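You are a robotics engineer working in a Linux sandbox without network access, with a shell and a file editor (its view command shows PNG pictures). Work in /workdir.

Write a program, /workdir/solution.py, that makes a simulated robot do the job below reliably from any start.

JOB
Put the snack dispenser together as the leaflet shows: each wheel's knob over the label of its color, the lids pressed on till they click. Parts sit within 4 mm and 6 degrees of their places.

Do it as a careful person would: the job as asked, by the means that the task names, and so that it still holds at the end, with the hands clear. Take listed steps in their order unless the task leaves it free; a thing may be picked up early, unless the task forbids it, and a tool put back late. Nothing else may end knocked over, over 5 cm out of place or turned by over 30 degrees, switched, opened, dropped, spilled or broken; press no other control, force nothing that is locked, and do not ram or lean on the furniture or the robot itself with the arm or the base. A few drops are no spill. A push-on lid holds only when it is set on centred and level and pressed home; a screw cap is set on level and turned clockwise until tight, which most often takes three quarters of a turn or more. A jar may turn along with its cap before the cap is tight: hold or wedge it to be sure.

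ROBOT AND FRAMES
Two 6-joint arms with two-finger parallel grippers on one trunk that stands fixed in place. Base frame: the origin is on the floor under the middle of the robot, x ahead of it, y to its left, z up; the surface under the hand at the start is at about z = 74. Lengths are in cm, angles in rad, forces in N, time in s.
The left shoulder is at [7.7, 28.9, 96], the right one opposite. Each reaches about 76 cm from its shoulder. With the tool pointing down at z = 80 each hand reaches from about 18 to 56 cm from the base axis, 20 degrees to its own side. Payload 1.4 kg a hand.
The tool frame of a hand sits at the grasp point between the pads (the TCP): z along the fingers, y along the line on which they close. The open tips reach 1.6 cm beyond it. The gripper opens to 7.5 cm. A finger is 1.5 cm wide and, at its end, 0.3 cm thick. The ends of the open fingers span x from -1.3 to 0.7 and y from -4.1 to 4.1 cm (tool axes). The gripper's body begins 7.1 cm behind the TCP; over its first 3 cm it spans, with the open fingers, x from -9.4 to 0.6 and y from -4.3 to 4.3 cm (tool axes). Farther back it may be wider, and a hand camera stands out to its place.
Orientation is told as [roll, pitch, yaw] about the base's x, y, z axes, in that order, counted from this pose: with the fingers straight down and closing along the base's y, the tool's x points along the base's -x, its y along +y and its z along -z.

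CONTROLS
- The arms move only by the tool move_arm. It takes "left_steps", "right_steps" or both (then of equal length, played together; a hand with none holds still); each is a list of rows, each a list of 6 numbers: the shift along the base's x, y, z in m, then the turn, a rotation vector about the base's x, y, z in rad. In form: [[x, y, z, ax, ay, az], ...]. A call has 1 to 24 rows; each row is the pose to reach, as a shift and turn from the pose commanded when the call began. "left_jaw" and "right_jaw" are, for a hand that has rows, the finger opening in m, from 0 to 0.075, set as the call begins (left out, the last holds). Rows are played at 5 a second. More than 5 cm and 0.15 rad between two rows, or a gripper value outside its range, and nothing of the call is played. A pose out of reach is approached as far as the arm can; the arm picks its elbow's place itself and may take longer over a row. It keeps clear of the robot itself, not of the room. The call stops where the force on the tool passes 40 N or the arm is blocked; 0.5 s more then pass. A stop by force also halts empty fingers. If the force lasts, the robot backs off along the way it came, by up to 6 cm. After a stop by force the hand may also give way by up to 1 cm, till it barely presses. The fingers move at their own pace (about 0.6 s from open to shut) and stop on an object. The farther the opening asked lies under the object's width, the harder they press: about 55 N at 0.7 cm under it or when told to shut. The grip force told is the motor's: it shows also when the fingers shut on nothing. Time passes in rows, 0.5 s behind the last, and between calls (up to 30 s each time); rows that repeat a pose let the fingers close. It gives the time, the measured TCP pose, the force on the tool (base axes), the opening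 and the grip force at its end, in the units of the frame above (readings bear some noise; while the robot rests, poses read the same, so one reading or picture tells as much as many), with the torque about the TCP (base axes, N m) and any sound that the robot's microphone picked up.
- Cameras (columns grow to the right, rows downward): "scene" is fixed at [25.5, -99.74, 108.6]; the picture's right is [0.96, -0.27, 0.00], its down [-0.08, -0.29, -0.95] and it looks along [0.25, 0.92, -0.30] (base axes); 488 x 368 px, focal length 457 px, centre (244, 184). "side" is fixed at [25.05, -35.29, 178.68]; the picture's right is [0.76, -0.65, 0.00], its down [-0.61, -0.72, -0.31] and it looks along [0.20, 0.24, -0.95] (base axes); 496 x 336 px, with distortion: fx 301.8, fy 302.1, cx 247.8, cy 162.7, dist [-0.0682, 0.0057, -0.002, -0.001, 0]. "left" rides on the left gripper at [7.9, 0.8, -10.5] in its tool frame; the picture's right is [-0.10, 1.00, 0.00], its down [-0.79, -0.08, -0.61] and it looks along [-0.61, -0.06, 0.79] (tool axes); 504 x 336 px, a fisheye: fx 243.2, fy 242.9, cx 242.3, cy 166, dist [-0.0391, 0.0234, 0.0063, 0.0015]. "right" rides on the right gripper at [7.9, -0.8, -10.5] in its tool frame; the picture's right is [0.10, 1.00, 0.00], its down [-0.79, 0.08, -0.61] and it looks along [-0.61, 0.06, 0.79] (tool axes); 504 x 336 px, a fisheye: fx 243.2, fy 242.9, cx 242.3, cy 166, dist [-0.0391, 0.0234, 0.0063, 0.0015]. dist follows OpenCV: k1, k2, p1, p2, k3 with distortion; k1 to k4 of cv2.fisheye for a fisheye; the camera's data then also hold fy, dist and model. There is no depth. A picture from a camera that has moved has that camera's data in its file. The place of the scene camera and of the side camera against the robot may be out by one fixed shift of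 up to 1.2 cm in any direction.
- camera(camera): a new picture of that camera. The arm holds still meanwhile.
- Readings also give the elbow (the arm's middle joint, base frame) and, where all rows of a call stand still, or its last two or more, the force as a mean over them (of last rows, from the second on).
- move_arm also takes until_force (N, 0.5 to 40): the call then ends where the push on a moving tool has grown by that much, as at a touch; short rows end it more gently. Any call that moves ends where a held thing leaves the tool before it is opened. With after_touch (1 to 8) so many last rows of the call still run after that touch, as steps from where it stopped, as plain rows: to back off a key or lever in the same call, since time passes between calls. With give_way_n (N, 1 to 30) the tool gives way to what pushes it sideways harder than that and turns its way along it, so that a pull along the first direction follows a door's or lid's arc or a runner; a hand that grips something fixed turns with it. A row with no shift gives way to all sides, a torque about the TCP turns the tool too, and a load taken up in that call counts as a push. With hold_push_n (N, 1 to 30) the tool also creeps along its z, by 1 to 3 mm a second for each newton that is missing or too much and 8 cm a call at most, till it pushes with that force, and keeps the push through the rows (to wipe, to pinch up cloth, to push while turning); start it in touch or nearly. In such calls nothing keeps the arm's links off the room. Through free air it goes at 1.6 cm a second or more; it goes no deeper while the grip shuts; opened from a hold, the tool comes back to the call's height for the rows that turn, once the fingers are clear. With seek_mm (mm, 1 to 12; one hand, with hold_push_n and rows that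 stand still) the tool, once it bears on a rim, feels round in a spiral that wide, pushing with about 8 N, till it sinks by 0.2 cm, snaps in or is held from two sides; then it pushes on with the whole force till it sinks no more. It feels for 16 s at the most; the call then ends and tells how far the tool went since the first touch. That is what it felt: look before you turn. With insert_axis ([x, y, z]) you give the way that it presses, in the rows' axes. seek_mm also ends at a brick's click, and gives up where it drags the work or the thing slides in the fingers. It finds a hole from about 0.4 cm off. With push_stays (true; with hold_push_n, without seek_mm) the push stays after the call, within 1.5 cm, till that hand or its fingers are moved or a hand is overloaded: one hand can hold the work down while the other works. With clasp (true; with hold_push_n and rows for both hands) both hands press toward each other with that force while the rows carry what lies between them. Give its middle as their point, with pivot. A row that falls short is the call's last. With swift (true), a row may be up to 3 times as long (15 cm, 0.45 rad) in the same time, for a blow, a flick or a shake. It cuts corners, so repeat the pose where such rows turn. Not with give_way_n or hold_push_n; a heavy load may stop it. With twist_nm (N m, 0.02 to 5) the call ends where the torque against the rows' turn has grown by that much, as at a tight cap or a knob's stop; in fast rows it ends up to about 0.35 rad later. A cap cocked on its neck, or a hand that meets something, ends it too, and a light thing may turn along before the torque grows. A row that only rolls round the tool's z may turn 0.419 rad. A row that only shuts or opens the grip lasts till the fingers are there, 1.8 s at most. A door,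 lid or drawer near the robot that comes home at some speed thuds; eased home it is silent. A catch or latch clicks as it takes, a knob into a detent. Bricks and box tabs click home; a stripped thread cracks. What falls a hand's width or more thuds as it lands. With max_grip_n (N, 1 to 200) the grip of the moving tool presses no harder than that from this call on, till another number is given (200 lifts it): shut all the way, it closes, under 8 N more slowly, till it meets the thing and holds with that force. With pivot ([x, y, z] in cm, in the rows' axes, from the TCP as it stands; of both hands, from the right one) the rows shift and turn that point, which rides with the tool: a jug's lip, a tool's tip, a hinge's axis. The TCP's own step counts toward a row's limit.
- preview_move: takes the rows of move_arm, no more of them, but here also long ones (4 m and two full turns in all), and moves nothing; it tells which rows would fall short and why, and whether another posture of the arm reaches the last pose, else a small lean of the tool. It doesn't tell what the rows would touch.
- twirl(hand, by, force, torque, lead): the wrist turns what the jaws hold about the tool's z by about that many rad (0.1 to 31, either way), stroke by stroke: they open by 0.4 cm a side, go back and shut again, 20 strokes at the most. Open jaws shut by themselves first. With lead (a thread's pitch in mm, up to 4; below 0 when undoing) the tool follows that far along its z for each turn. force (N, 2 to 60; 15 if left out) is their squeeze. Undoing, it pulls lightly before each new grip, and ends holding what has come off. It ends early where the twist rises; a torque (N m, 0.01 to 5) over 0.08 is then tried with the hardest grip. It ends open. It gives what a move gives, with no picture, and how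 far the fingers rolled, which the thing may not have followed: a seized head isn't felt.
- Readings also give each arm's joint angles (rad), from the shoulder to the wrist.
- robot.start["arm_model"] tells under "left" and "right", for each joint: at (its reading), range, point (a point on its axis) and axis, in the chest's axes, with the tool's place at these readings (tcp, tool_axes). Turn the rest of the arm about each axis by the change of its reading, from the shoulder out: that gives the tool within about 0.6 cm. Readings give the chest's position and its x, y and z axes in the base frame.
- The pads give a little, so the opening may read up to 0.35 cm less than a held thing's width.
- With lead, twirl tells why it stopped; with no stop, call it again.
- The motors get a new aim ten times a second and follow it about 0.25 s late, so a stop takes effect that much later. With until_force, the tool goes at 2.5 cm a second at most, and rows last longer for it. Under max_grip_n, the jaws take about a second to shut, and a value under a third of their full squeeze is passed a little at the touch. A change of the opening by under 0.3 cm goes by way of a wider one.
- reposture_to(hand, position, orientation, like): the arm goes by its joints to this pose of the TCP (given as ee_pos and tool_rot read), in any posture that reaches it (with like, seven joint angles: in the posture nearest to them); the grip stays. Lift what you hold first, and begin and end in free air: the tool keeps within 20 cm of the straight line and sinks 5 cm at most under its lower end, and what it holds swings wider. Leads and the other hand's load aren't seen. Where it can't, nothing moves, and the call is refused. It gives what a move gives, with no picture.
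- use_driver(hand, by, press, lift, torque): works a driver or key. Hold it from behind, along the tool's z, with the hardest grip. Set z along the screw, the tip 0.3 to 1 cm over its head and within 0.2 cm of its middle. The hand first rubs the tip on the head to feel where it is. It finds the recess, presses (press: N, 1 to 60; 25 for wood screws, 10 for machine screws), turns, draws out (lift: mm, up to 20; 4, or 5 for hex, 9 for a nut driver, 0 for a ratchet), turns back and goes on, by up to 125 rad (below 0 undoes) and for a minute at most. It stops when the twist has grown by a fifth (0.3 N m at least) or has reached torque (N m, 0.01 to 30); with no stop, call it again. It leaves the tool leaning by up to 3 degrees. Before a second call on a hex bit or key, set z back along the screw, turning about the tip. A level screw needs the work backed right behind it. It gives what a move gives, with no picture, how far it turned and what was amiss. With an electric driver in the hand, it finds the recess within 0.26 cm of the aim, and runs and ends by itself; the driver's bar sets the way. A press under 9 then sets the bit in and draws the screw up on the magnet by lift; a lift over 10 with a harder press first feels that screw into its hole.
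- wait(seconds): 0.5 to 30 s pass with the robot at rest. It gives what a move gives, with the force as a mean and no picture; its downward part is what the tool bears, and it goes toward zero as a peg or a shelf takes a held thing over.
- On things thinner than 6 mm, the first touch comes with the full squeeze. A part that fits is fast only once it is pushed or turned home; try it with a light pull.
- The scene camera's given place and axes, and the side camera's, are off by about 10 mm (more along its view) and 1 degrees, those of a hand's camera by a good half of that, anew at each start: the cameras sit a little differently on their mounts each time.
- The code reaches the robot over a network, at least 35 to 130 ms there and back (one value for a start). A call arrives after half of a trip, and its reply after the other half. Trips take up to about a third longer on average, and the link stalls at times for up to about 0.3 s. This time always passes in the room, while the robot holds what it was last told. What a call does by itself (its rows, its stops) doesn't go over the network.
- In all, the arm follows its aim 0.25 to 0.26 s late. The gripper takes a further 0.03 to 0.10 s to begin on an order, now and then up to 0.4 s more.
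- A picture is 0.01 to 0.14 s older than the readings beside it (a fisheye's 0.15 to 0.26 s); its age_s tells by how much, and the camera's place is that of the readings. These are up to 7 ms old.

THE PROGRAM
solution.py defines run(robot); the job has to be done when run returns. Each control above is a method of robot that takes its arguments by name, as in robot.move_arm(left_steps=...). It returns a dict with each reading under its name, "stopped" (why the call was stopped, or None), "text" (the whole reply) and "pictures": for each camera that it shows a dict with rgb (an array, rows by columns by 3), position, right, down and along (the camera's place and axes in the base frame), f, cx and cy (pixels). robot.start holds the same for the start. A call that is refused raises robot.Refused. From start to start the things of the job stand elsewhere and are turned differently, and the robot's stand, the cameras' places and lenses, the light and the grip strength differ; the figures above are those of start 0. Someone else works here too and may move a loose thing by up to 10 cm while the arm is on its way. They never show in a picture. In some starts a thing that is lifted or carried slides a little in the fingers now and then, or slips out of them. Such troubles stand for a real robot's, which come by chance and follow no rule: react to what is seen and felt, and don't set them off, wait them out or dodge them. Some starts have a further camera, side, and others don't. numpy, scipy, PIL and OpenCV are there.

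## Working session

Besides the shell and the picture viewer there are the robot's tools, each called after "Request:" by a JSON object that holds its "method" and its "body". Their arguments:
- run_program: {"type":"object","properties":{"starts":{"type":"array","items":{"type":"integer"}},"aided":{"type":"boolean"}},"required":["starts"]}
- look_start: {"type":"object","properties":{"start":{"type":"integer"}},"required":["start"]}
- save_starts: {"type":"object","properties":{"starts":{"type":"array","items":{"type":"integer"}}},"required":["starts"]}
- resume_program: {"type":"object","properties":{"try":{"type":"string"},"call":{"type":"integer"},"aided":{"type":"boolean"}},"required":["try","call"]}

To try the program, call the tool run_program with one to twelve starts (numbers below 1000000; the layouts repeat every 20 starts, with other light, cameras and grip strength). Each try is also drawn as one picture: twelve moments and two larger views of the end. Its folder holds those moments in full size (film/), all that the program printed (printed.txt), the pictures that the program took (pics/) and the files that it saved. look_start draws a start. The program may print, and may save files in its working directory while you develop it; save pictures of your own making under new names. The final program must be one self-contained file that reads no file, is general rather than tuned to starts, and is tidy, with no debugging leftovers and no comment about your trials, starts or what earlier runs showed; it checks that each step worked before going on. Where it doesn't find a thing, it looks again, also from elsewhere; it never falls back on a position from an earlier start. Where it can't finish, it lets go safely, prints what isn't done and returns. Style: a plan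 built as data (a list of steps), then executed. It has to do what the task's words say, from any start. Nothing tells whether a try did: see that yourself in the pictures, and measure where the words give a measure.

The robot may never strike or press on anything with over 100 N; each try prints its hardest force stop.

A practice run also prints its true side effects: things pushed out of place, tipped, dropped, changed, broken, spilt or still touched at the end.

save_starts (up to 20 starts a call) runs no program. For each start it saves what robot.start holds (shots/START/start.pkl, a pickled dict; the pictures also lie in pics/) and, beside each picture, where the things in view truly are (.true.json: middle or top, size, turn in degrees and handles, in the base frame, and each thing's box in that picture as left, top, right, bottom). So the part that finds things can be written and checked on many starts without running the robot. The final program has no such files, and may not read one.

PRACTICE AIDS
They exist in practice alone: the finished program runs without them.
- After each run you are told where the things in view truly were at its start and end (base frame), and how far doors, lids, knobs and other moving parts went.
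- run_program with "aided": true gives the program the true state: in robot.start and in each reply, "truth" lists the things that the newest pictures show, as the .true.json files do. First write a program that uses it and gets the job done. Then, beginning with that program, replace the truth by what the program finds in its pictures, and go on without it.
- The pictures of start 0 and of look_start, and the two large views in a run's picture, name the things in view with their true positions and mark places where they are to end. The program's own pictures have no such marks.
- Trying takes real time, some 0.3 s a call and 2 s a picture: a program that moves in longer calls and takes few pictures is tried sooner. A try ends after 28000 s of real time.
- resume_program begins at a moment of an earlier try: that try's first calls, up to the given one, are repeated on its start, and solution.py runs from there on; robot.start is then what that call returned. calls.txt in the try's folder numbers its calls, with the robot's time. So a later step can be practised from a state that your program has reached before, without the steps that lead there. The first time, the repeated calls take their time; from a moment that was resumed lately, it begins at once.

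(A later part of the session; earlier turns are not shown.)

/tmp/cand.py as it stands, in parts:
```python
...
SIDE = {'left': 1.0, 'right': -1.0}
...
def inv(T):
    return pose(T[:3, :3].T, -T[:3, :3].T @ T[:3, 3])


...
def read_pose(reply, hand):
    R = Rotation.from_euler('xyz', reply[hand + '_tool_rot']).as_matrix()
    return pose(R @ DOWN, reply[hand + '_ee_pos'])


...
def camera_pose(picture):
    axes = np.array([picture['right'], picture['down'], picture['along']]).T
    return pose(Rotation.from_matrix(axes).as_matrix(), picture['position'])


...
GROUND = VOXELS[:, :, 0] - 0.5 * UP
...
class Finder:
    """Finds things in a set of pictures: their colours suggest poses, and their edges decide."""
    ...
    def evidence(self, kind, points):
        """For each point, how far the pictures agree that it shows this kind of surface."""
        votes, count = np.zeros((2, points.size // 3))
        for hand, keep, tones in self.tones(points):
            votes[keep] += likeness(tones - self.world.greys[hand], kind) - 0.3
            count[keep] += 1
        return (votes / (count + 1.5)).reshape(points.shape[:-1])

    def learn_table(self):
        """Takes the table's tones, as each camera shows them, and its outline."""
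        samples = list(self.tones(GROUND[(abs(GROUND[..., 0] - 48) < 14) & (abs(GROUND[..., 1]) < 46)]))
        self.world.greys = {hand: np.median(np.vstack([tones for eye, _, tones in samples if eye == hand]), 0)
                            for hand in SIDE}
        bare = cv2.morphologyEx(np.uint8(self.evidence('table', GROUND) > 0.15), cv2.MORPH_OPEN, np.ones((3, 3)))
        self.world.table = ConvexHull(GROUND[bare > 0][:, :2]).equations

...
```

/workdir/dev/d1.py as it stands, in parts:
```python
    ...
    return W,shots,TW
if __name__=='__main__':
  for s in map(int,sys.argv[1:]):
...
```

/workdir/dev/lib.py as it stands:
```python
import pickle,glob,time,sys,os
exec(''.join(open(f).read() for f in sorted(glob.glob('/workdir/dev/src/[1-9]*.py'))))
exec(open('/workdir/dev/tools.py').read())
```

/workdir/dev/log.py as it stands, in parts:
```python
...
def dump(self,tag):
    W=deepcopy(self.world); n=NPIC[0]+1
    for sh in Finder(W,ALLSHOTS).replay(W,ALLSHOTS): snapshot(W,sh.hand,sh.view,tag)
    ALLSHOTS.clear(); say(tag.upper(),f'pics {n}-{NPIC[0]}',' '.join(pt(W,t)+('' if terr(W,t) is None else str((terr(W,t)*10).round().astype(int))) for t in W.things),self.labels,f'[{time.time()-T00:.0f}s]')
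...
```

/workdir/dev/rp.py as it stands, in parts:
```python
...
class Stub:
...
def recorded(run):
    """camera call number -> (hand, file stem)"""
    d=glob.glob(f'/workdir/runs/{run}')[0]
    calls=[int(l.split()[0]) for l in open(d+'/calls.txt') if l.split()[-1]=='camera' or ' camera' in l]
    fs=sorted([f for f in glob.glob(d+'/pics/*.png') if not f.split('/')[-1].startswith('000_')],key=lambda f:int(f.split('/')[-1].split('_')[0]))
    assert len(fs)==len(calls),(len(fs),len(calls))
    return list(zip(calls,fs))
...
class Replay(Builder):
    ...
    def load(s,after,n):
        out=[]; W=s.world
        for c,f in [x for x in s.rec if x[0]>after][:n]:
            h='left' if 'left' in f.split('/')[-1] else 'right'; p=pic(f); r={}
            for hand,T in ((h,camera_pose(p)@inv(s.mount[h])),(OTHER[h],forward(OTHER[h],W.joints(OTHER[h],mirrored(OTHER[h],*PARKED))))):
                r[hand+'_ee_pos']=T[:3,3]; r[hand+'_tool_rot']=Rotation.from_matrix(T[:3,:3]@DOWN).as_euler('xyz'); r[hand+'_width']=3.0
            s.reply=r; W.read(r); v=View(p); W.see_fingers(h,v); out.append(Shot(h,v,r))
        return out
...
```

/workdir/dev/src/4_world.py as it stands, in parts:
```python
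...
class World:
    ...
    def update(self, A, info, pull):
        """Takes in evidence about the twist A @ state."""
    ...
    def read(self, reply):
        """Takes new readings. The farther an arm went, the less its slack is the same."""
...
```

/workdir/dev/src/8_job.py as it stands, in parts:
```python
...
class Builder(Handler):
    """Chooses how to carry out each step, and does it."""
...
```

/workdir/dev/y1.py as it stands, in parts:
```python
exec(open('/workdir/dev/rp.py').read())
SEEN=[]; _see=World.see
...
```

View /workdir/runs/042_start341/film.png

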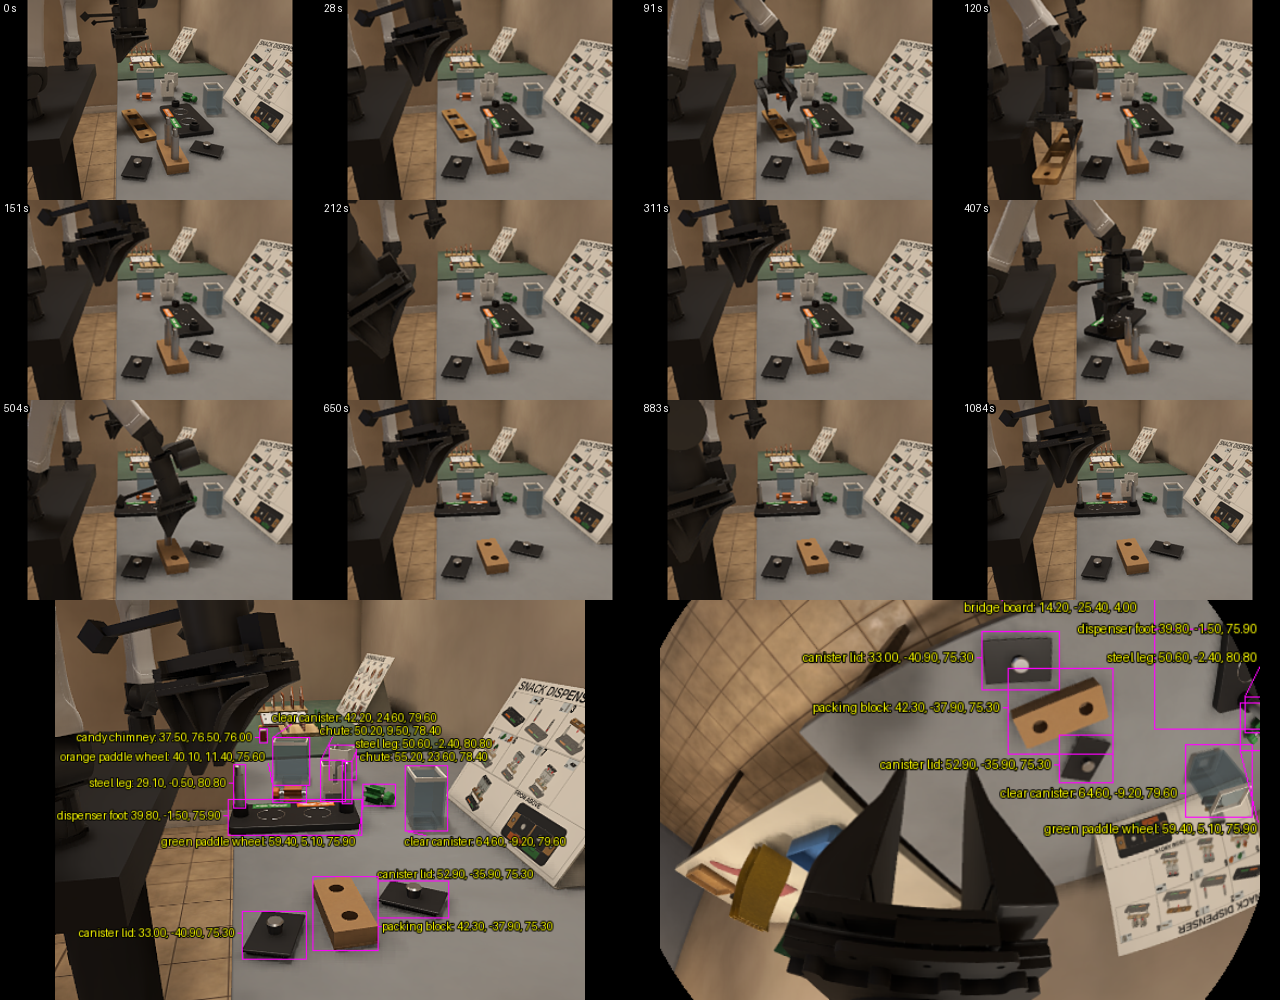

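```bash
cd /workdir/dev; cat src/7_find.py; ls ../runs/042_start341/pics | head -30; ls ../runs/042_start341 | head -20
```

```text
# ------------------------------------------------------------------- finding

Shot = namedtuple('Shot', 'hand view reply')
VOXELS = np.stack(np.meshgrid(np.arange(8.0, 96), np.arange(-76.0, 77), TABLE + 0.5 + np.arange(11), indexing='ij'), -1)
GROUND = VOXELS[:, :, 0] - 0.5 * UP
SLOPES = np.array(list(product((0, 0.07, -0.07, 0.15, -0.15, 0.3, -0.3, 0.55, -0.55), repeat=2)))


def spread_over(volume, points):
    """For each spot of the ground, the volume's mean over the points set there."""
    cells = np.floor(points + [0.5, 0.5, 0]).astype(int)
    return np.mean([np.roll(volume[:, :, k], (-i, -j), (0, 1)) for i, j, k in cells if 0 <= k < volume.shape[2]], 0)


def cells(points):
    """The nearest spots of the ground, as indices."""
    index = np.round(points - GROUND[0, 0])[..., :2].astype(int)
    return tuple(np.moveaxis(index.clip(0, np.array(GROUND.shape[:2]) - 1), -1, 0))


def heights(bodies, ceiling):
    """For each spot of the ground, the top of what begins under the ceiling."""
    tops = GROUND[..., 2].copy()
    for boxes, T in bodies:
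        for box in boxes:
            points = place(T, box_skin(box, 0.6))
            if points[:, 2].min() < TABLE + ceiling:
                np.maximum.at(tops, cells(points), points[:, 2])
    return tops


def settled(shape, poses, tops):
    """The poses, tipped and raised or lowered till the shape rests on what is under it."""
    middles = place(poses, [shape.middle])
    skins = place(poses, shape.skin[::1 + len(shape.skin) // 100])
    lifts = np.array([(tops[cells(skin)] - skin[:, 2] - SLOPES @ (skin - middle)[:, :2].T).max(1)
                      for skin, middle in zip(skins, middles)])
    steps = np.zeros((len(poses), 6))
    steps[:, 3:5] = np.arctan(SLOPES[lifts.argmin(1)])[:, ::-1] * [1, -1]
    tipped = twisted(poses, steps)
    return shifted(tipped, (middles - place(tipped, [shape.middle]))[:, 0] + lifts.min(1)[:, None] * UP)


def best_poses(kind, poses, views, freedom, rng):
    """Improves the poses at random, as far as they are free to change, till they lie on the pictures' edges."""
    for level, keep, size in ((0, 150, 0.6), (0, 60, 0.4), (1, 40, 0.2), (1, 40, 0.1), (1, 40, 0)):
        scores = sum(view.rate(level, SHAPES[kind], poses, mask) for view, mask in views)
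        best = poses[np.argsort(-scores)[:keep]]
        steps = rng.normal(0, np.multiply(size, freedom), (20 * len(best), 6))
        poses = np.r_[best, twisted(best.repeat(20, 0), steps)]
    if kind == 'leg':
        best = [T @ pose(rz(np.arctan2(-T[2, 1], -T[2, 0]))) for T in best]
    return [T for k, T in enumerate(best) if all(norm(gap(T, U) * [1, 1, 1, 3, 3, 3]) > 0.7 for U in best[:k])][:2]


class Finder:
    """Finds things in a set of pictures: their colours suggest poses, and their edges decide."""
    STANDING = variances((1, 1, 0.01), (0.1, 0.1, 9))
    LYING = variances((0.3, 0.3, 0.01), (0.1, 0.1, 3))
    LEANING = variances(0.3, 3)

    def __init__(self, world, shots):
        self.world, self.shots = world, shots

    def replay(self, world, shots):
        for shot in shots:
            world.read(shot.reply)
            shot.view.T = world.where(world.arms[shot.hand].camera)
            yield shot

    def tones(self, points):
        """For each picture: its hand, which points no known thing covers, and their tones."""
        world = self.world
        for shot in self.replay(world, self.shots):
            outlines = [place(world.where(thing), thing.shape.skin) for thing in world.things]
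            yield shot.hand, *shot.view.sample(points.reshape(-1, 3), world.hands(), outlines)

    def evidence(self, kind, points):
        """For each point, how far the pictures agree that it shows this kind of surface."""
        votes, count = np.zeros((2, points.size // 3))
        for hand, keep, tones in self.tones(points):
            votes[keep] += likeness(tones - self.world.greys[hand], kind) - 0.3
            count[keep] += 1
        return (votes / (count + 1.5)).reshape(points.shape[:-1])

    def learn_table(self):
        """Takes the table's tones, as each camera shows them, and its outline."""
        samples = list(self.tones(GROUND[(abs(GROUND[..., 0] - 48) < 14) & (abs(GROUND[..., 1]) < 46)]))
        self.world.greys = {hand: np.median(np.vstack([tones for eye, _, tones in samples if eye == hand]), 0)
                            for hand in SIDE}
        bare = cv2.morphologyEx(np.uint8(self.evidence('table', GROUND) > 0.15), cv2.MORPH_OPEN, np.ones((3, 3)))
        self.world.table = ConvexHull(GROUND[bare > 0][:, :2]).equations

    def by_colour(self, kind):
        """For each of the spots where the colours best suit a kind, some upright poses there."""
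        volume, shape = self.evidence(kind, VOXELS), SHAPES[kind]
        poses = [pose(rz(yaw * DEG)) @ RESTS[kind][0] for yaw in AROUND]
        maps = []
        for T in poses:
            body = place(T, shape.body)
            halo = place(T, shape.skin)[::1 + len(shape.skin) // 120]
            halo += 2 * unit(halo * [1, 1, 0])
            halo = halo[Obstacles([(shape.boxes, T)]).clearance(halo[:, None], 0) > 0.7]
            maps.append(spread_over(volume, body) - 0.6 * np.maximum(spread_over(volume, halo), -0.1))
        maps = np.where(self.world.inland(GROUND) > -1, maps, -1)
        for _ in range(4):
            best = maps.max(0)
            near = norm(GROUND - GROUND[np.unravel_index(best.argmax(), best.shape)]) < 4.5
            scores = maps[:, near].max(1)
            if scores.max() > 0.08:
                yield [shifted(poses[k], GROUND[near][maps[k][near].argmax()]) for k in np.argsort(-scores)[:24]
                       if scores[k] > 0.6 * scores.max()]
            maps[:, near] = -1

    def masks(self):
        """For each picture, where it shows no edge of a known thing."""
        world, masks = self.world, []
        for shot in self.replay(world, self.shots):
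            mask = np.ones(shot.view.size[::-1] + 2, np.uint8)
            for thing in world.things:
                pixels = shot.view.edges(thing.shape, world.where(thing), world.hiders(thing)).pixels
                mask[tuple(pixels.round().astype(int).T[::-1] + 1)] = 0
            masks.append(cv2.erode(mask, cv2.getStructuringElement(cv2.MORPH_ELLIPSE, (7, 7))))
        return masks

    def strange_spots(self):
        """Spots of the table, some way apart, where the pictures agree on edges that nothing known explains."""
        votes, count = np.zeros((2, GROUND.size // 3))
        points = GROUND.reshape(-1, 3) + 1.5 * UP
        for mask, shot in zip(self.masks(), self.replay(self.world, self.shots)):
            busy = cv2.GaussianBlur(shot.view.edge_maps[1].max(0).astype(np.float32) * mask, (0, 0), 6)
            keep = shot.view.sample(points, self.world.hiders())[0]
            votes[keep] += np.log(0.02 + busy[tuple(shot.view.pixels(points[keep]).round().astype(int).T[::-1])]) + 4
            count[keep] += 1
        within = (self.world.inland(points) > 3.5) & (norm(abs(points[:, :2]) - shoulder('left')[:2]) < 72)
        nearness = sum(np.exp(-norm(points - spot) / 20) for spot in self.world.last_seen())
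        scores, spots = within * votes / (count + 2) * (1 + nearness), []
        for _ in range(4):
            spots.append(points[scores.argmax()])
            scores[norm(points - spots[-1]) < 8] = 0
        return spots

    def by_edges(self, kind, spots):
        """For each spot, the poses near it that best explain unknown edges: flat on the table, then on other things."""
        world, rng, masks = self.world, np.random.default_rng(len(self.world.nodes)), self.masks()
        tops = [heights(world.bodies(), ceiling) for ceiling in (3, 40)]
        for spot in spots:
            around = spot + rng.uniform([-5, -5, 0], [5, 5, 3], (60, 3))
            clarity = [len(shot.view.sample(around, world.hiders())[0]) / norm(shot.view.T[:3, 3] - spot)
                       for shot in self.replay(world, self.shots)]
            views = [(self.shots[k].view, masks[k]) for k in np.argsort(clarity)[-6:]]
            draws = rng.normal([*spot[:2], np.pi / 2], [4, 4, 1], (2500, 3))
            halves = [np.vstack([np.array([on_table(turn, *draw) for draw in draws]) @ rest for rest in RESTS[kind]])
                      for turn in HALF_TURN]
            yield [T for flat in halves for T in best_poses(kind, flat, views, [1, 1, 0, 0, 0, 0.16], rng)]
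            poses = []
            for flat, top in product(halves, tops):
                leaning = settled(SHAPES[kind], flat, top)
                leaning = leaning[abs(leaning - flat).max((1, 2)) > 0.3]
                poses += best_poses(kind, leaning, views, [1, 1, 0.4, 0.08, 0.08, 0.16], rng) if len(leaning) else []
            yield poses

    def margins(self, world, thing, most=None):
        """Fits a thing in the pictures that show it best. Gives the margins of the first four fits."""
        clarity = [shot.view.edges(thing.shape, world.where(thing), world.hiders(thing)).weights.sum()
                   for shot in self.replay(world, self.shots)]
        slip, margins = Slip(0.3 * world.SEATED if thing.parent else 0.1 * world.NUDGED, 0), []
        for shot in self.replay(world, [self.shots[k] for k in np.argsort(clarity)[::-1][:most]]):
            fit = world.see(shot.hand, shot.view, thing, [slip])
            margins += [margin(thing, fit)] if fit else []
            if len(margins) == 2 and max(margins) < -0.03:
                break
        return margins[:4]

    def check(self, things):
        """Forgets those that the pictures speak against; less readily while a missing part may cover them."""
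        world = self.world
        covering = bool(world.missing())
        for thing in [thing for kind in PARTS for thing in things if thing.kind == kind != 'leaflet']:
            margins = self.margins(world, thing) if thing in world.things else []
            if margins and max(margins) < (-0.15 if thing.parent or covering and not thing.gone else 0.02):
                world.forget(thing)
            thing.gone = False

    def spread(self, kind, T):
        """How far a guessed pose may be off. One that is flat on the table stays so."""
        if all((abs(T - on_table(rest, 0, 0, 0))[2] > (0.01, 0.01, 0.01, 0.45)).any() for rest in RESTS[kind]):
            return self.LEANING
        return self.STANDING if T[2, 2] > 0.9 else self.LYING

    def find(self, kind, likely, guesses, least):
        """Adds a thing of this kind to the world, if there is one at a likely pose or a guessed one."""
        known, best = Obstacles(self.world.bodies()), None
        for poses in chain([likely], guesses):
            for T in poses:
                world, spread = deepcopy(self.world), self.spread(kind, T)
                thing = world.put(kind, T, spread)
                score = np.mean([0] + self.margins(world, thing, 4))
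                if poses is likely:
                    score -= self.taken(thing)
                else:
                    apart = known.clearance(place(thing.T, thing.shape.body)[:, None], 0).mean()
                    score -= (apart < 0.5) + 0.02 * (spread is self.LEANING)
                if score > least:
                    least, best = score, (thing.T if kind == 'leaflet' else T, spread)
            if best and least > (0.06 if poses is likely else 0.12):
                break
        if best is None:
            return None
        thing = self.world.put(kind, *best)
        if kind != 'leaflet':
            self.margins(self.world, thing)
        return thing

    def taken(self, thing):
        return any(norm(gap(self.world.where(other), thing.T)[:3]) < 1.5 for other in self.world.all(thing.kind))

    def labels(self, foot):
        """On which side of the foot each wheel's colour is shown."""
        patch = np.array([(x, LABEL_Y + y, LABEL_Z + 0.05) for x in np.linspace(-3.4, 3.4, 12)
                          for y in np.linspace(-0.9, 0.9, 4)])

        def tone(side):
            points = place(foot.T, patch + [side * CHUTE_X, 0, 0])
            tones = [shot.view.sample(points, self.world.hiders())[1] - self.world.greys[shot.hand]
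                     for shot in self.replay(self.world, self.shots)]
            return np.vstack(tones + [np.zeros((20, 3))]).mean(0)
        warmer, greener = (tone(1) - tone(-1))[1:]
        for side in (-1, 1):
            if side * warmer > 0.2 and side * greener < -0.07:
                return {'orange': side, 'green': -side}
        return {}
000_left.json
000_left.png
000_right.json
000_right.png
000_scene.json
000_scene.png
000_side.json
000_side.png
006_left.json
006_left.png
010_left.json
010_left.png
013_left.json
013_left.png
017_left.json
017_left.png
020_left.json
020_left.png
024_left.json
024_left.png
027_right.json
027_right.png
031_right.json
031_right.png
034_right.json
034_right.png
038_right.json
038_right.png
041_right.json
041_right.png
calls.txt
film
film.png
log.txt
pics
printed.txt
solution.py
v001_l_survey.jpg
v002_l_survey.jpg
v003_l_survey.jpg
v004_l_survey.jpg
v005_l_survey.jpg
v006_l_survey.jpg
v007_r_survey.jpg
v008_r_survey.jpg
v009_r_survey.jpg
v010_r_survey.jpg
v011_r_survey.jpg
v012_r_survey.jpg
v013_r_close_in.jpg
```

```bash
cd /workdir/dev; cat src/3_vision.py; cat rp.py; cat seq.py; grep -h "^TABLE" ../runs/*/log.txt | sort | uniq -c | sort -k3 | head -80
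```

```text
# -------------------------------------------------------------------- vision

Edges = namedtuple('Edges', 'points pixels normals slopes lit weights')
Fit = namedtuple('Fit', 'step info pull support count')
BEARINGS = unit(np.array([v for v in product((-3, -1, 1, 3), repeat=3) if norm(v) > 2], float))


def camera_pose(picture):
    axes = np.array([picture['right'], picture['down'], picture['along']]).T
    return pose(Rotation.from_matrix(axes).as_matrix(), picture['position'])


def hidden(points, eye, bodies):
    """Which points the solids of the (shape, pose) pairs hide from the eye."""
    out = np.zeros(len(points), bool)
    for shape, T in bodies:
        if len(shape.planes) and len(points):
            local = place(inv(T), points)
            depth = -(shape.planes[..., :3] @ local.T + shape.planes[..., 3:] + 0.03)
            rate = shape.planes[..., :3] @ (place(inv(T), [eye]) - local).T + 1e-12
            t = depth / rate
            out |= (np.where(rate < 0, t, 0).max(1) < np.where(rate > 0, t, 1).min(1).clip(max=1)).any(0)
    return out


def facing(shape, T, eye):
    """The shape's edge points and their ways as an eye sees them, and which it does not see end-on."""
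    points, ways = place(T, shape.points), shape.ways @ T[:3, :3].T
    across = np.cross(ways, unit(points - eye))
    return points + unit(across) * shape.radius[:, None], ways, norm(across) > 0.3


@lru_cache
def probes(shape):
    """For each of the bearings: some edge points seen from there, then as many a little farther along."""
    out = []
    for eye in 40 * BEARINGS:
        points, ways, seen = facing(shape, pose(), eye)
        seen = np.flatnonzero(seen & ~hidden(points, eye, [(shape, pose())]))
        pick = seen[np.linspace(0, len(seen) - 1, 48).astype(int)]
        out.append(np.r_[points[pick], points[pick] + 0.1 * ways[pick]])
    return np.array(out)


def match(offsets, strengths, expected, sigma):
    """The likely offset of each edge point, and how sure that is."""
    p = strengths * np.exp(-0.5 * ((offsets - expected[:, None]) / sigma) ** 2)
    total = p.sum(1)
    return (p * offsets).sum(1) / (total + 1e-9), total / (total + 0.15)


def likeness(tones, kind):
    """How well tones, taken against the table's, suit a kind of surface. Shade makes all warmer."""
    tones = tones + 0.12 * np.minimum(tones[:, :1], 0) * [0, 1, 0]
    low, high = np.transpose(TINTS[kind])
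    return np.clip(0.5 + np.minimum(tones - low, high - tones) / [0.4, 0.04, 0.05], 0, 1).prod(1)


class View:
    """A fisheye picture and the pose T that its camera is believed to have."""

    def __init__(self, picture):
        self.T = camera_pose(picture)
        self.focal = np.array([picture['f'], picture.get('fy', picture['f'])])
        self.centre = np.array([picture['cx'], picture['cy']])
        self.bend = np.r_[np.array(picture['dist'])[::-1], 1]
        self.rgb = cv2.GaussianBlur(picture['rgb'].astype(np.float32), (0, 0), 0.5)
        self.size = np.array(self.rgb.shape[1::-1])
        light = self.rgb.mean(2)
        level = cv2.GaussianBlur(light, (0, 0), 6)[..., None] + 50
        colours = np.dstack([light, self.rgb[..., 0] - self.rgb[..., 2], 1.5 * (self.rgb[..., 1] - light)])
        self.gx, self.gy = [cv2.Scharr(colours, -1, *order, scale=1 / 32) / level for order in ((1, 0), (0, 1))]

    def pixels(self, points):
        c = (points - self.T[:3, 3]) @ self.T[:3, :3]
        r = np.hypot(c[..., 0], c[..., 1]) + 1e-9
        angle = np.minimum(np.arctan2(r, c[..., 2]), 1.5)
        return c[..., :2] * (angle * np.polyval(self.bend, angle ** 2) / r)[..., None] * self.focal + self.centre

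    def inside(self, pixels):
        return ((pixels > 3) & (pixels < self.size - 4)).all(-1) & (norm(pixels - self.centre) < 262)

    @cached_property
    def tones(self):
        """Lightness, warmth and greenness, as logarithms."""
        r, g, b = np.log(cv2.GaussianBlur(self.rgb, (0, 0), 1.0) + 8).transpose(2, 0, 1)
        return np.dstack([(r + g + b) / 3, r - b, g - (r + b) / 2])

    def sample(self, points, hiders, outlines=()):
        """Which points are in plain view and outside the outlines, and the tones there."""
        covered = np.zeros(self.rgb.shape[:2], np.uint8)
        for outline in map(self.pixels, outlines):
            if self.inside(outline).any():
                cv2.fillConvexPoly(covered, cv2.convexHull(outline.round().astype(np.int32)), 1)
        pixels = self.pixels(points)
        keep = np.flatnonzero(self.inside(pixels))
        columns, rows = pixels[keep].round().astype(int).T
        free = (covered[rows, columns] == 0) & ~hidden(points[keep], self.T[:3, 3], hiders)
        return keep[free], self.tones[rows[free], columns[free]]

    def edges(self, shape, T, hiders):
        """The shape's edge points in view; slopes are pixels per twist of the shape."""
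        eye = self.T[:3, 3]
        points, ways, seen = facing(shape, T, eye)
        keep = np.flatnonzero(seen & self.inside(self.pixels(points)))
        keep = keep[~hidden(points[keep], eye, [(shape, T)] + hiders)]
        points, pixels = points[keep], self.pixels(points[keep])
        moves = np.stack([(self.pixels(points + 0.01 * axis) - pixels) / 0.01 for axis in np.eye(3)], -1)
        along = np.einsum('nij,nj->ni', moves, ways[keep])
        normals = unit(along)[:, ::-1] * [-1, 1]
        lit = np.sign(np.einsum('ni,nij,nj->n', normals, moves, shape.lit[keep] @ T[:3, :3].T))
        slopes = np.concatenate([moves, np.cross((points - T[:3, 3])[:, None], moves)], -1)
        return Edges(points, pixels, normals, slopes, lit, np.minimum(1, norm(along) * Shape.SPACING / 4))

    def peaks(self, edges, reach):
        """Offsets and strengths of the picture's edges along each normal."""
        steps = np.arange(-reach - 0.5, reach + 0.6, 0.5)
        n = edges.normals
        tangents = n[:, ::-1] * [1, -1]
        gx = gy = 0
        for shift in (-1.3, 0, 1.3):
            at = ((edges.pixels + shift * tangents)[:, None] + steps[:, None] * n[:, None]).astype(np.float32)
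            gx = gx + cv2.remap(self.gx, at, None, cv2.INTER_CUBIC) / 3
            gy = gy + cv2.remap(self.gy, at, None, cv2.INTER_CUBIC) / 3
        across, along = [gx * u[:, 0, None, None] + gy * u[:, 1, None, None] for u in (n, tangents)]
        size = norm(across)
        before, here, after = size[:, :-2], size[:, 1:-1], size[:, 2:]
        strengths = ((here > before) & (here >= after)) * here ** 2 / (here ** 2 + 0.015 ** 2)
        strengths *= np.exp(-(norm(along)[:, 1:-1] / (here + 1e-6) / 0.45) ** 2)
        strengths *= np.where(across[:, 1:-1, 0] * edges.lit[:, None] < -0.5 * here, 0.15, 1)
        fine = (before - after) / np.minimum(before - 2 * here + after, -1e-9)
        return steps[1:-1] + 0.25 * np.clip(fine, -1, 1), strengths

    @cached_property
    def edge_maps(self):
        """Edge strength in eight directions, blurred much and little."""
        maps = {2.6: [], 1.2: []}
        for angle in np.arange(8) * np.pi / 8:
            c, s = np.cos(angle), np.sin(angle)
            across, along = ((self.gx * c + self.gy * s) ** 2).sum(2), ((self.gy * c - self.gx * s) ** 2).sum(2)
            strength = np.maximum(across - 3 * along, 0) / (across + 0.025 ** 2)
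            for blur, layers in maps.items():
                layer = cv2.GaussianBlur(strength, (0, 0), blur)
                layers.append(np.pad(layer - cv2.blur(layer, (21, 21)), 1))
        return np.array(list(maps.values()), np.float16)

    def strength(self, level, pixels, normals, mask=None):
        """The mean edge strength for each set of pixels."""
        layers = np.round(np.arctan2(normals[..., 1], normals[..., 0]) / np.pi * 8).astype(int) % 8
        columns, rows = np.moveaxis(np.clip(np.round(pixels) + 1, 0, self.size + 1).astype(int), -1, 0)
        found = self.edge_maps[level, layers, rows, columns].astype(np.float32)
        return (found if mask is None else found * mask[rows, columns]).mean(-1)

    def rate(self, level, shape, poses, mask):
        """How well a shape's edges lie on the picture's, for each of many poses."""
        eyes = np.einsum('nji,nj->ni', poses[:, :3, :3], self.T[:3, 3] - poses[:, :3, 3])
        pixels, ahead = np.split(self.pixels(place(poses, probes(shape)[(eyes @ BEARINGS.T).argmax(1)])), 2, 1)
        return self.strength(level, pixels, (ahead - pixels)[..., ::-1] * [-1, 1], mask)

    def search(self, edges, spread):
        """The twist, of those that the spread allows, that lays most edge points on edges."""
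        pick = slice(None, None, 1 + len(edges.points) // 110)
        pixels, slopes, normals = edges.pixels[pick], edges.slopes[pick], edges.normals[pick]
        values, vectors = np.linalg.eigh(spread)
        root = vectors * np.sqrt(np.maximum(values, 0))
        rng = np.random.default_rng(0)
        best = np.zeros((1, 6))
        for level, scale, tries, keep in ((0, 1.1, 1500, 40), (0, 0.3, 25, 30), (1, 0.15, 30, 15), (1, 0.07, 40, 1)):
            draws = np.vstack([best, np.repeat(best, tries, 0) + scale * rng.normal(size=(len(best) * tries, 6))])
            moved = pixels + np.einsum('nij,kj->kni', slopes, draws @ root.T, optimize=True)
            score = self.strength(level, moved, normals) - 0.001 * (draws ** 2).sum(1)
            best = draws[np.argsort(-score)[:keep]]
        return root @ best[0]

    def fit(self, shape, T, spread, hiders):
        """Fits the shape near T. Gives the twist, and its evidence in information form."""
        edges = self.edges(shape, T, hiders)
        if len(edges.points) < 12:
            return None
        doubt = np.sqrt(np.einsum('nij,jk,nik->', edges.slopes, spread, edges.slopes) / len(edges.points))
        step = self.search(edges, spread) if doubt > 3 else np.zeros(6)
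        for reach, sigmas in ((5, (2.2, 1.9, 1.6, 1.4, 1.2)), (3, (1.1, 1.0, 0.9, 0.8, 0.7, 0.7))):
            edges = self.edges(shape, twist(T, step), hiders)
            if len(edges.points) < 12:
                return None
            offsets, strengths = self.peaks(edges, reach)
            H = np.einsum('ni,nij->nj', edges.normals, edges.slopes)
            offsets = offsets + (H @ step)[:, None]
            for sigma in sigmas:
                found, sure = match(offsets, strengths, H @ step, sigma)
                weighted = H.T * sure * edges.weights / max(sigma, 1.0) ** 2
                info, pull = weighted @ H, weighted @ found
                step = spread @ np.linalg.solve(np.eye(6) + info @ spread, pull)
        return Fit(step, info, pull, np.average(sure, weights=edges.weights), edges.weights.sum())
exec(open('/workdir/dev/lib.py').read())
import json,re
class Stub:
    class Refused(Exception): pass
def recorded(run):
    """camera call number -> (hand, file stem)"""
    d=glob.glob(f'/workdir/runs/{run}')[0]
    calls=[int(l.split()[0]) for l in open(d+'/calls.txt') if l.split()[-1]=='camera' or ' camera' in l]
    fs=sorted([f for f in glob.glob(d+'/pics/*.png') if not f.split('/')[-1].startswith('000_')],key=lambda f:int(f.split('/')[-1].split('_')[0]))
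    assert len(fs)==len(calls),(len(fs),len(calls))
    return list(zip(calls,fs))
def pic(f):
    p=json.load(open(f[:-4]+'.json')); p['rgb']=cv2.imread(f)[:,:,::-1].copy(); return p
class Replay(Builder):
    def __init__(s,run):
        r=Stub(); r.start=pickle.load(open(f'/workdir/shots/{run.split("start")[1]}/start.pkl','rb')); super().__init__(r); s.rec=recorded(run)
        s.mount={h:inv(read_pose(r.start,h))@camera_pose(r.start['pictures'][h]) for h in SIDE}; s.queue=[]
    def load(s,after,n):
        out=[]; W=s.world
        for c,f in [x for x in s.rec if x[0]>after][:n]:
            h='left' if 'left' in f.split('/')[-1] else 'right'; p=pic(f); r={}
            for hand,T in ((h,camera_pose(p)@inv(s.mount[h])),(OTHER[h],forward(OTHER[h],W.joints(OTHER[h],mirrored(OTHER[h],*PARKED))))):
                r[hand+'_ee_pos']=T[:3,3]; r[hand+'_tool_rot']=Rotation.from_matrix(T[:3,:3]@DOWN).as_euler('xyz'); r[hand+'_width']=3.0
            s.reply=r; W.read(r); v=View(p); W.see_fingers(h,v); out.append(Shot(h,v,r))
        return out
    def shots(s,*a):
        if not s.queue: raise Trouble('no more shots')
        s.last=s.load(*s.queue.pop(0)); return s.last
def pt(W,t):
    T=W.where(t); return f'{t.kind[:3]}({T[0,3]:.1f},{T[1,3]:.1f},{T[2,3]:.1f} '+(f'{yaw_of(T)/DEG:.0f}' if T[2,2]>.98 else f'z{T[:3,2].round(2)}')+f'{"" if t.side is None else " s%d"%t.side})'
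def overlay(W,shots,only=None,n=2,z=2,crop=None,out='/workdir/v/a.png'):
    ims=[]
    for sh in Finder(W,shots).replay(W,shots):
        if crop is None: ims.append(draw(sh.view,W,z,only))
        else:
            im=draw(sh.view,W,z,only)[::-1,::-1]; c=sh.view.pixels(np.array(crop[:3],float))*z; r=crop[3]*z
            if not sh.view.inside(c/z): continue
            ims.append(cv2.getRectSubPix(np.ascontiguousarray(im),(2*r,2*r),tuple(map(float,c)))[::-1,::-1])
    cv2.imwrite(out,tile(ims,n))
import sys,glob,cv2,json,numpy as np
d=glob.glob(f'/workdir/runs/{sys.argv[1]}')[0]
calls=[(int(l.split()[0]),l.split()[1]) for l in open(d+'/calls.txt') if 'camera' in l]
fs=sorted([f for f in glob.glob(d+'/pics/*.png') if not f.split('/')[-1].startswith('000_')],key=lambda f:int(f.split('/')[-1].split('_')[0]))
if len(sys.argv)==2:
    print(' '.join(f"{i}{f.split('_')[-1][0]}#{c}({','.join('%.0f'%x for x in json.load(open(f[:-4]+'.json'))['position'])})" for i,((c,t),f) in enumerate(zip(calls,fs))))
else:
    T=[]
    for i in map(int,sys.argv[2:]):
        im=np.ascontiguousarray((255*(cv2.imread(fs[i])[::-1,::-1]/255.)**.7).astype(np.uint8)); cv2.putText(im,f'{i} #{calls[i][0]} t{calls[i][1]}',(4,20),0,.7,(0,255,255),2); T.append(im)
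    T+=[np.zeros_like(T[0])]*(-len(T)%3); cv2.imwrite('/workdir/v/a.png',np.vstack([np.hstack(T[i:i+3]) for i in range(0,len(T),3)]))
      4 TABLE [11, 19, 28] [-74.  47.]
      1 TABLE [18, 18, 19] [-59.  63.]
      8 TABLE [19, 19, 19] [-59.  62.]
      1 TABLE [19, 19, 19] [-68.  53.]
      2 TABLE [20, 20, 20] [-48.  73.]
      7 TABLE [20, 20, 20] [-68.  53.]
      6 TABLE [20, 20, 21] [-49.  73.]
      1 TABLE [22, 22, 22] [-63.  58.]
      7 TABLE [22, 24, 26] [-70.  52.]
      2 TABLE [23, 22, 22] [-63.  58.]
      1 TABLE [23, 22, 22] [-64.  58.]
      1 TABLE [23, 23, 23] [-58.  63.]
      1 TABLE [23, 23, 23] [-68.  53.]
      8 TABLE [23, 23, 23] [-69.  52.]
      2 TABLE [23, 23, 23] [-69.  53.]
      2 TABLE [23, 23, 25] [-69.  53.]
      2 TABLE [23, 24, 25] [-69.  52.]
      2 TABLE [23, 24, 25] [-70.  52.]
      1 TABLE [24, 23, 23] [-62.  59.]
      4 TABLE [24, 24, 24] [-62.  58.]
      3 TABLE [24, 24, 24] [-63.  58.]
      4 TABLE [24, 24, 24] [-64.  57.]
      2 TABLE [24, 24, 24] [-68.  53.]
      1 TABLE [25, 24, 24] [-62.  59.]
      5 TABLE [26, 25, 24] [-62.  60.]
      1 TABLE [27, 27, 28] [-75.  47.]
      3 TABLE [28, 28, 28] [-53.  68.]
      1 TABLE [28, 28, 28] [-54.  68.]
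      4 TABLE [28, 28, 28] [-74.  47.]
      7 TABLE [29, 29, 29] [-58.  63.]
      1 TABLE [29, 29, 29] [-62.  59.]
      7 TABLE [29, 29, 29] [-63.  58.]
     15 TABLE [29, 29, 29] [-74.  47.]
      8 TABLE [32, 33, 34] [-70.  52.]
      9 TABLE [33, 33, 33] [-67.  54.]
      1 TABLE [33, 33, 34] [-69.  52.]
```

```bash
cd /workdir/dev; export OMP_NUM_THREADS=1; ls ../shots | tr '\n' ' '; grep -n "TINTS" -A8 src/2_shapes.py; head -12 ../runs/042_start341/calls.txt; cat ../runs/042_start341/pics/006_left.json; python3 seq.py 042_start341 0 1 2 3 4 5 6 7 8 9 10 11
```

```text
0 1 10 11 12 13 14 15 16 17 18 19 2 206 229 236 237 239 3 301 302 303 4 5 6 7 8 9 241:TINTS = {'table': [(-0.9, 0.6), both(0.04), both(0.05)], 'foot': BLACK, 'lid': BLACK, 'bridge': WOOD, 'block': WOOD,
242-         'orange': [both(9), (0.95, 9), both(9)], 'green': [both(9), both(9), (0.35, 9)],
243-         'canister': [(-0.9, 0.1), (-0.5, -0.06), (-0.05, 0.12)], 'chute': [(-0.8, 0.6), (0.035, 0.2), both(0.06)],
244-         'leg': [(-1.2, 0.6), (0.025, 0.3), both(0.06)], 'leaflet': [(0.2, 9), both(0.2), both(0.06)]}
245-
246-FINGER_INNER = [(-0.47, 0.02, 1.5), (-1.75, 0.01, 0), (-3.27, 0.11, -1.7), (-4.9, 0.24, -3.4)]
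247-FINGER_OUTER = [(0.64, 0.25, 1.4), (0.64, 0.51, 0), (0.64, 0.74, -1.3), (0.65, 1.31, -2.7), (0.65, 1.86, -4)]
248-
249-
1 2.4 s move_arm
2 3.7 s move_arm
3 7.0 s move_arm
4 7.8 s move_arm
5 7.8 s camera
6 12.3 s move_arm
7 13.0 s move_arm
8 13.1 s camera
9 15.9 s move_arm
10 16.7 s move_arm
11 16.8 s camera
12 19.2 s move_arm
{"position": [18.58, 43.46, 109.17], "right": [-0.4763, 0.8789, 0.0261], "down": [0.5884, 0.2965, 0.7522], "along": [0.6534, 0.3736, -0.6583], "f": 243.2, "cx": 242.3, "cy": 166.0, "fy": 242.9, "dist": [-0.0391, 0.0234, 0.0063, 0.0015], "model": "fisheye", "age_s": 0.235}
```

View /workdir/v/a.png

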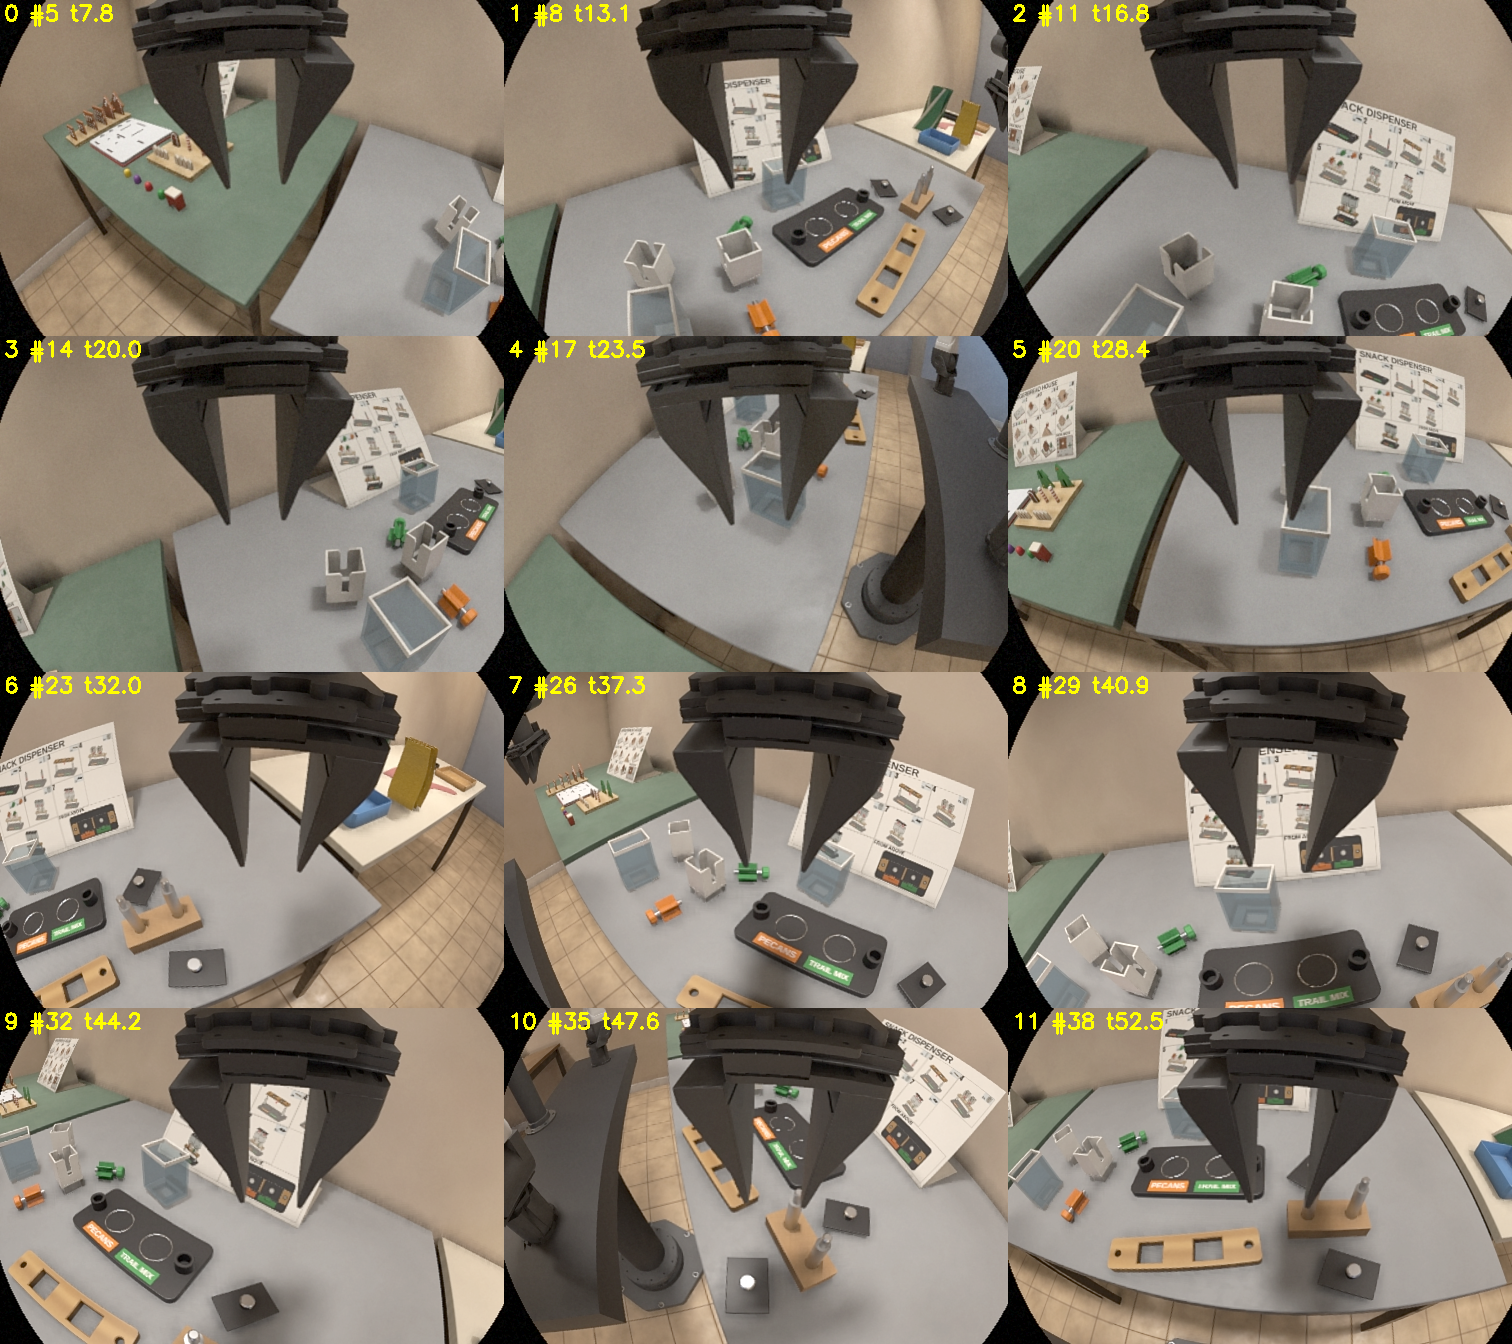

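```bash
cd /workdir/dev; export OMP_NUM_THREADS=1 OPENBLAS_NUM_THREADS=1; ls ../runs | tr '\n' ' '; cat > tb0.py <<'EOF'
exec(open('/workdir/dev/rp.py').read())
class Light(Replay):
    def __init__(s,run):
        r=Stub(); r.start=pickle.load(open('/workdir/shots/1/start.pkl','rb')); Builder.__init__(s,r); s.rec=recorded(run)
        s.mount={h:inv(read_pose(r.start,h))@camera_pose(r.start['pictures'][h]) for h in SIDE}; s.queue=[]
def overview(s):
    n=0
    while 'left' in s.rec[n][1].split('/')[-1]: n+=1
    return s.load(0,n+6)
if __name__=='__main__' and sys.argv[0].endswith('tb0.py'):
    out={}
    for d in sorted(glob.glob('/workdir/runs/*_start*'))[int(sys.argv[1])::2]:
        run=d.split('/')[-1]
        if int(run[:3])<int(sys.argv[2]): continue
        try:
            s=Light(run); sh=overview(s); f=Finder(s.world,sh); f.learn_table(); out[run]=f.evidence('table',GROUND)
        except Exception as e: print(run,repr(e)[:80])
    pickle.dump(out,open(f'/tmp/tab{sys.argv[1]}.pkl','wb')); print(len(out))
EOF
(timeout 500 python3 tb0.py 0 12 & timeout 500 python3 tb0.py 1 12; wait)
```

```text
002_start5 003_start3 004_start10 004_start5 005_start5 006_start0 006_start1 006_start11 006_start12 006_start14 006_start15 006_start16 006_start18 006_start2 006_start4 006_start6 006_start8 007_start5 008_start5 009_start2 009_start5 010_start5 011_start2 012_start5 013_start5 014_start3 015_start3 016_start3 017_start3 018_start3 019_start3 020_start3 021_start3 022_start100 022_start101 022_start104 022_start107 022_start109 022_start113 023_start205 023_start209 024_start200 024_start201 024_start202 024_start203 024_start204 024_start206 024_start207 024_start208 025_start206 025_start301 025_start302 025_start303 027_start210 027_start211 027_start212 027_start213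 027_start214 027_start215 028_start304 028_start305 028_start316 028_start317 028_start318 029_start216 029_start217 029_start218 029_start219 029_start220 029_start221 030_start307 030_start308 030_start312 030_start314 031_start222 031_start223 031_start224 031_start225 031_start226 031_start227 032_start228 032_start229 032_start230 032_start231 032_start232 032_start233 033_start229 034_start229 035_start229 036_start229 038_start320 038_start321 038_start322 038_start323 039_start234 039_start235 039_start236 039_start237 039_start238 039_start239 041_start326 041_start327 041_start329 041_start336 042_start336 042_start340 042_start341 042_start342 013_start5 IndexError('list index out of range')
015_start3 AssertionError((25, 136))
017_start3 IndexError('list index out of range')
019_start3 AssertionError((27, 138))
021_start3 AssertionError((59, 170))
035_start229 AssertionError((0, 40))
36
016_start3 AssertionError((43, 154))
018_start3 AssertionError((66, 177))
020_start3 AssertionError((27, 138))
034_start229 AssertionError((0, 41))
036_start229 AssertionError((0, 41))
38
```

```bash
cd /workdir/dev; export OMP_NUM_THREADS=1; cat > tb1.py <<'EOF'
exec(open('/workdir/dev/lib.py').read())
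D={}
for k in (0,1): D.update(pickle.load(open(f'/tmp/tab{k}.pkl','rb')))
runs=sorted(D,key=lambda r:(int(r.split('start')[1])%20,r))
ims=[]
for r in runs:
    e=D[r]; bare=cv2.morphologyEx(np.uint8(e>0.15),cv2.MORPH_OPEN,np.ones((3,3)))
    im=np.dstack([np.clip(e*400+120,0,255)]*3).astype(np.uint8)
    h=cv2.convexHull(np.argwhere(bare>0)[:,::-1].astype(np.int32)); cv2.polylines(im,[h],True,(0,0,255),1)
    im=np.ascontiguousarray(im[::-1,::-1]); im=cv2.copyMakeBorder(im,12,2,2,2,0); cv2.putText(im,r[9:],(2,10),0,.4,(0,255,255),1); ims.append(im)
ims+=[ims[0]*0]*(-len(ims)%9)
cv2.imwrite('/workdir/v/a.png',np.vstack([np.hstack(ims[i:i+9]) for i in range(0,len(ims),9)]))
EOF
python3 tb1.py
```

```text
(no output)
```

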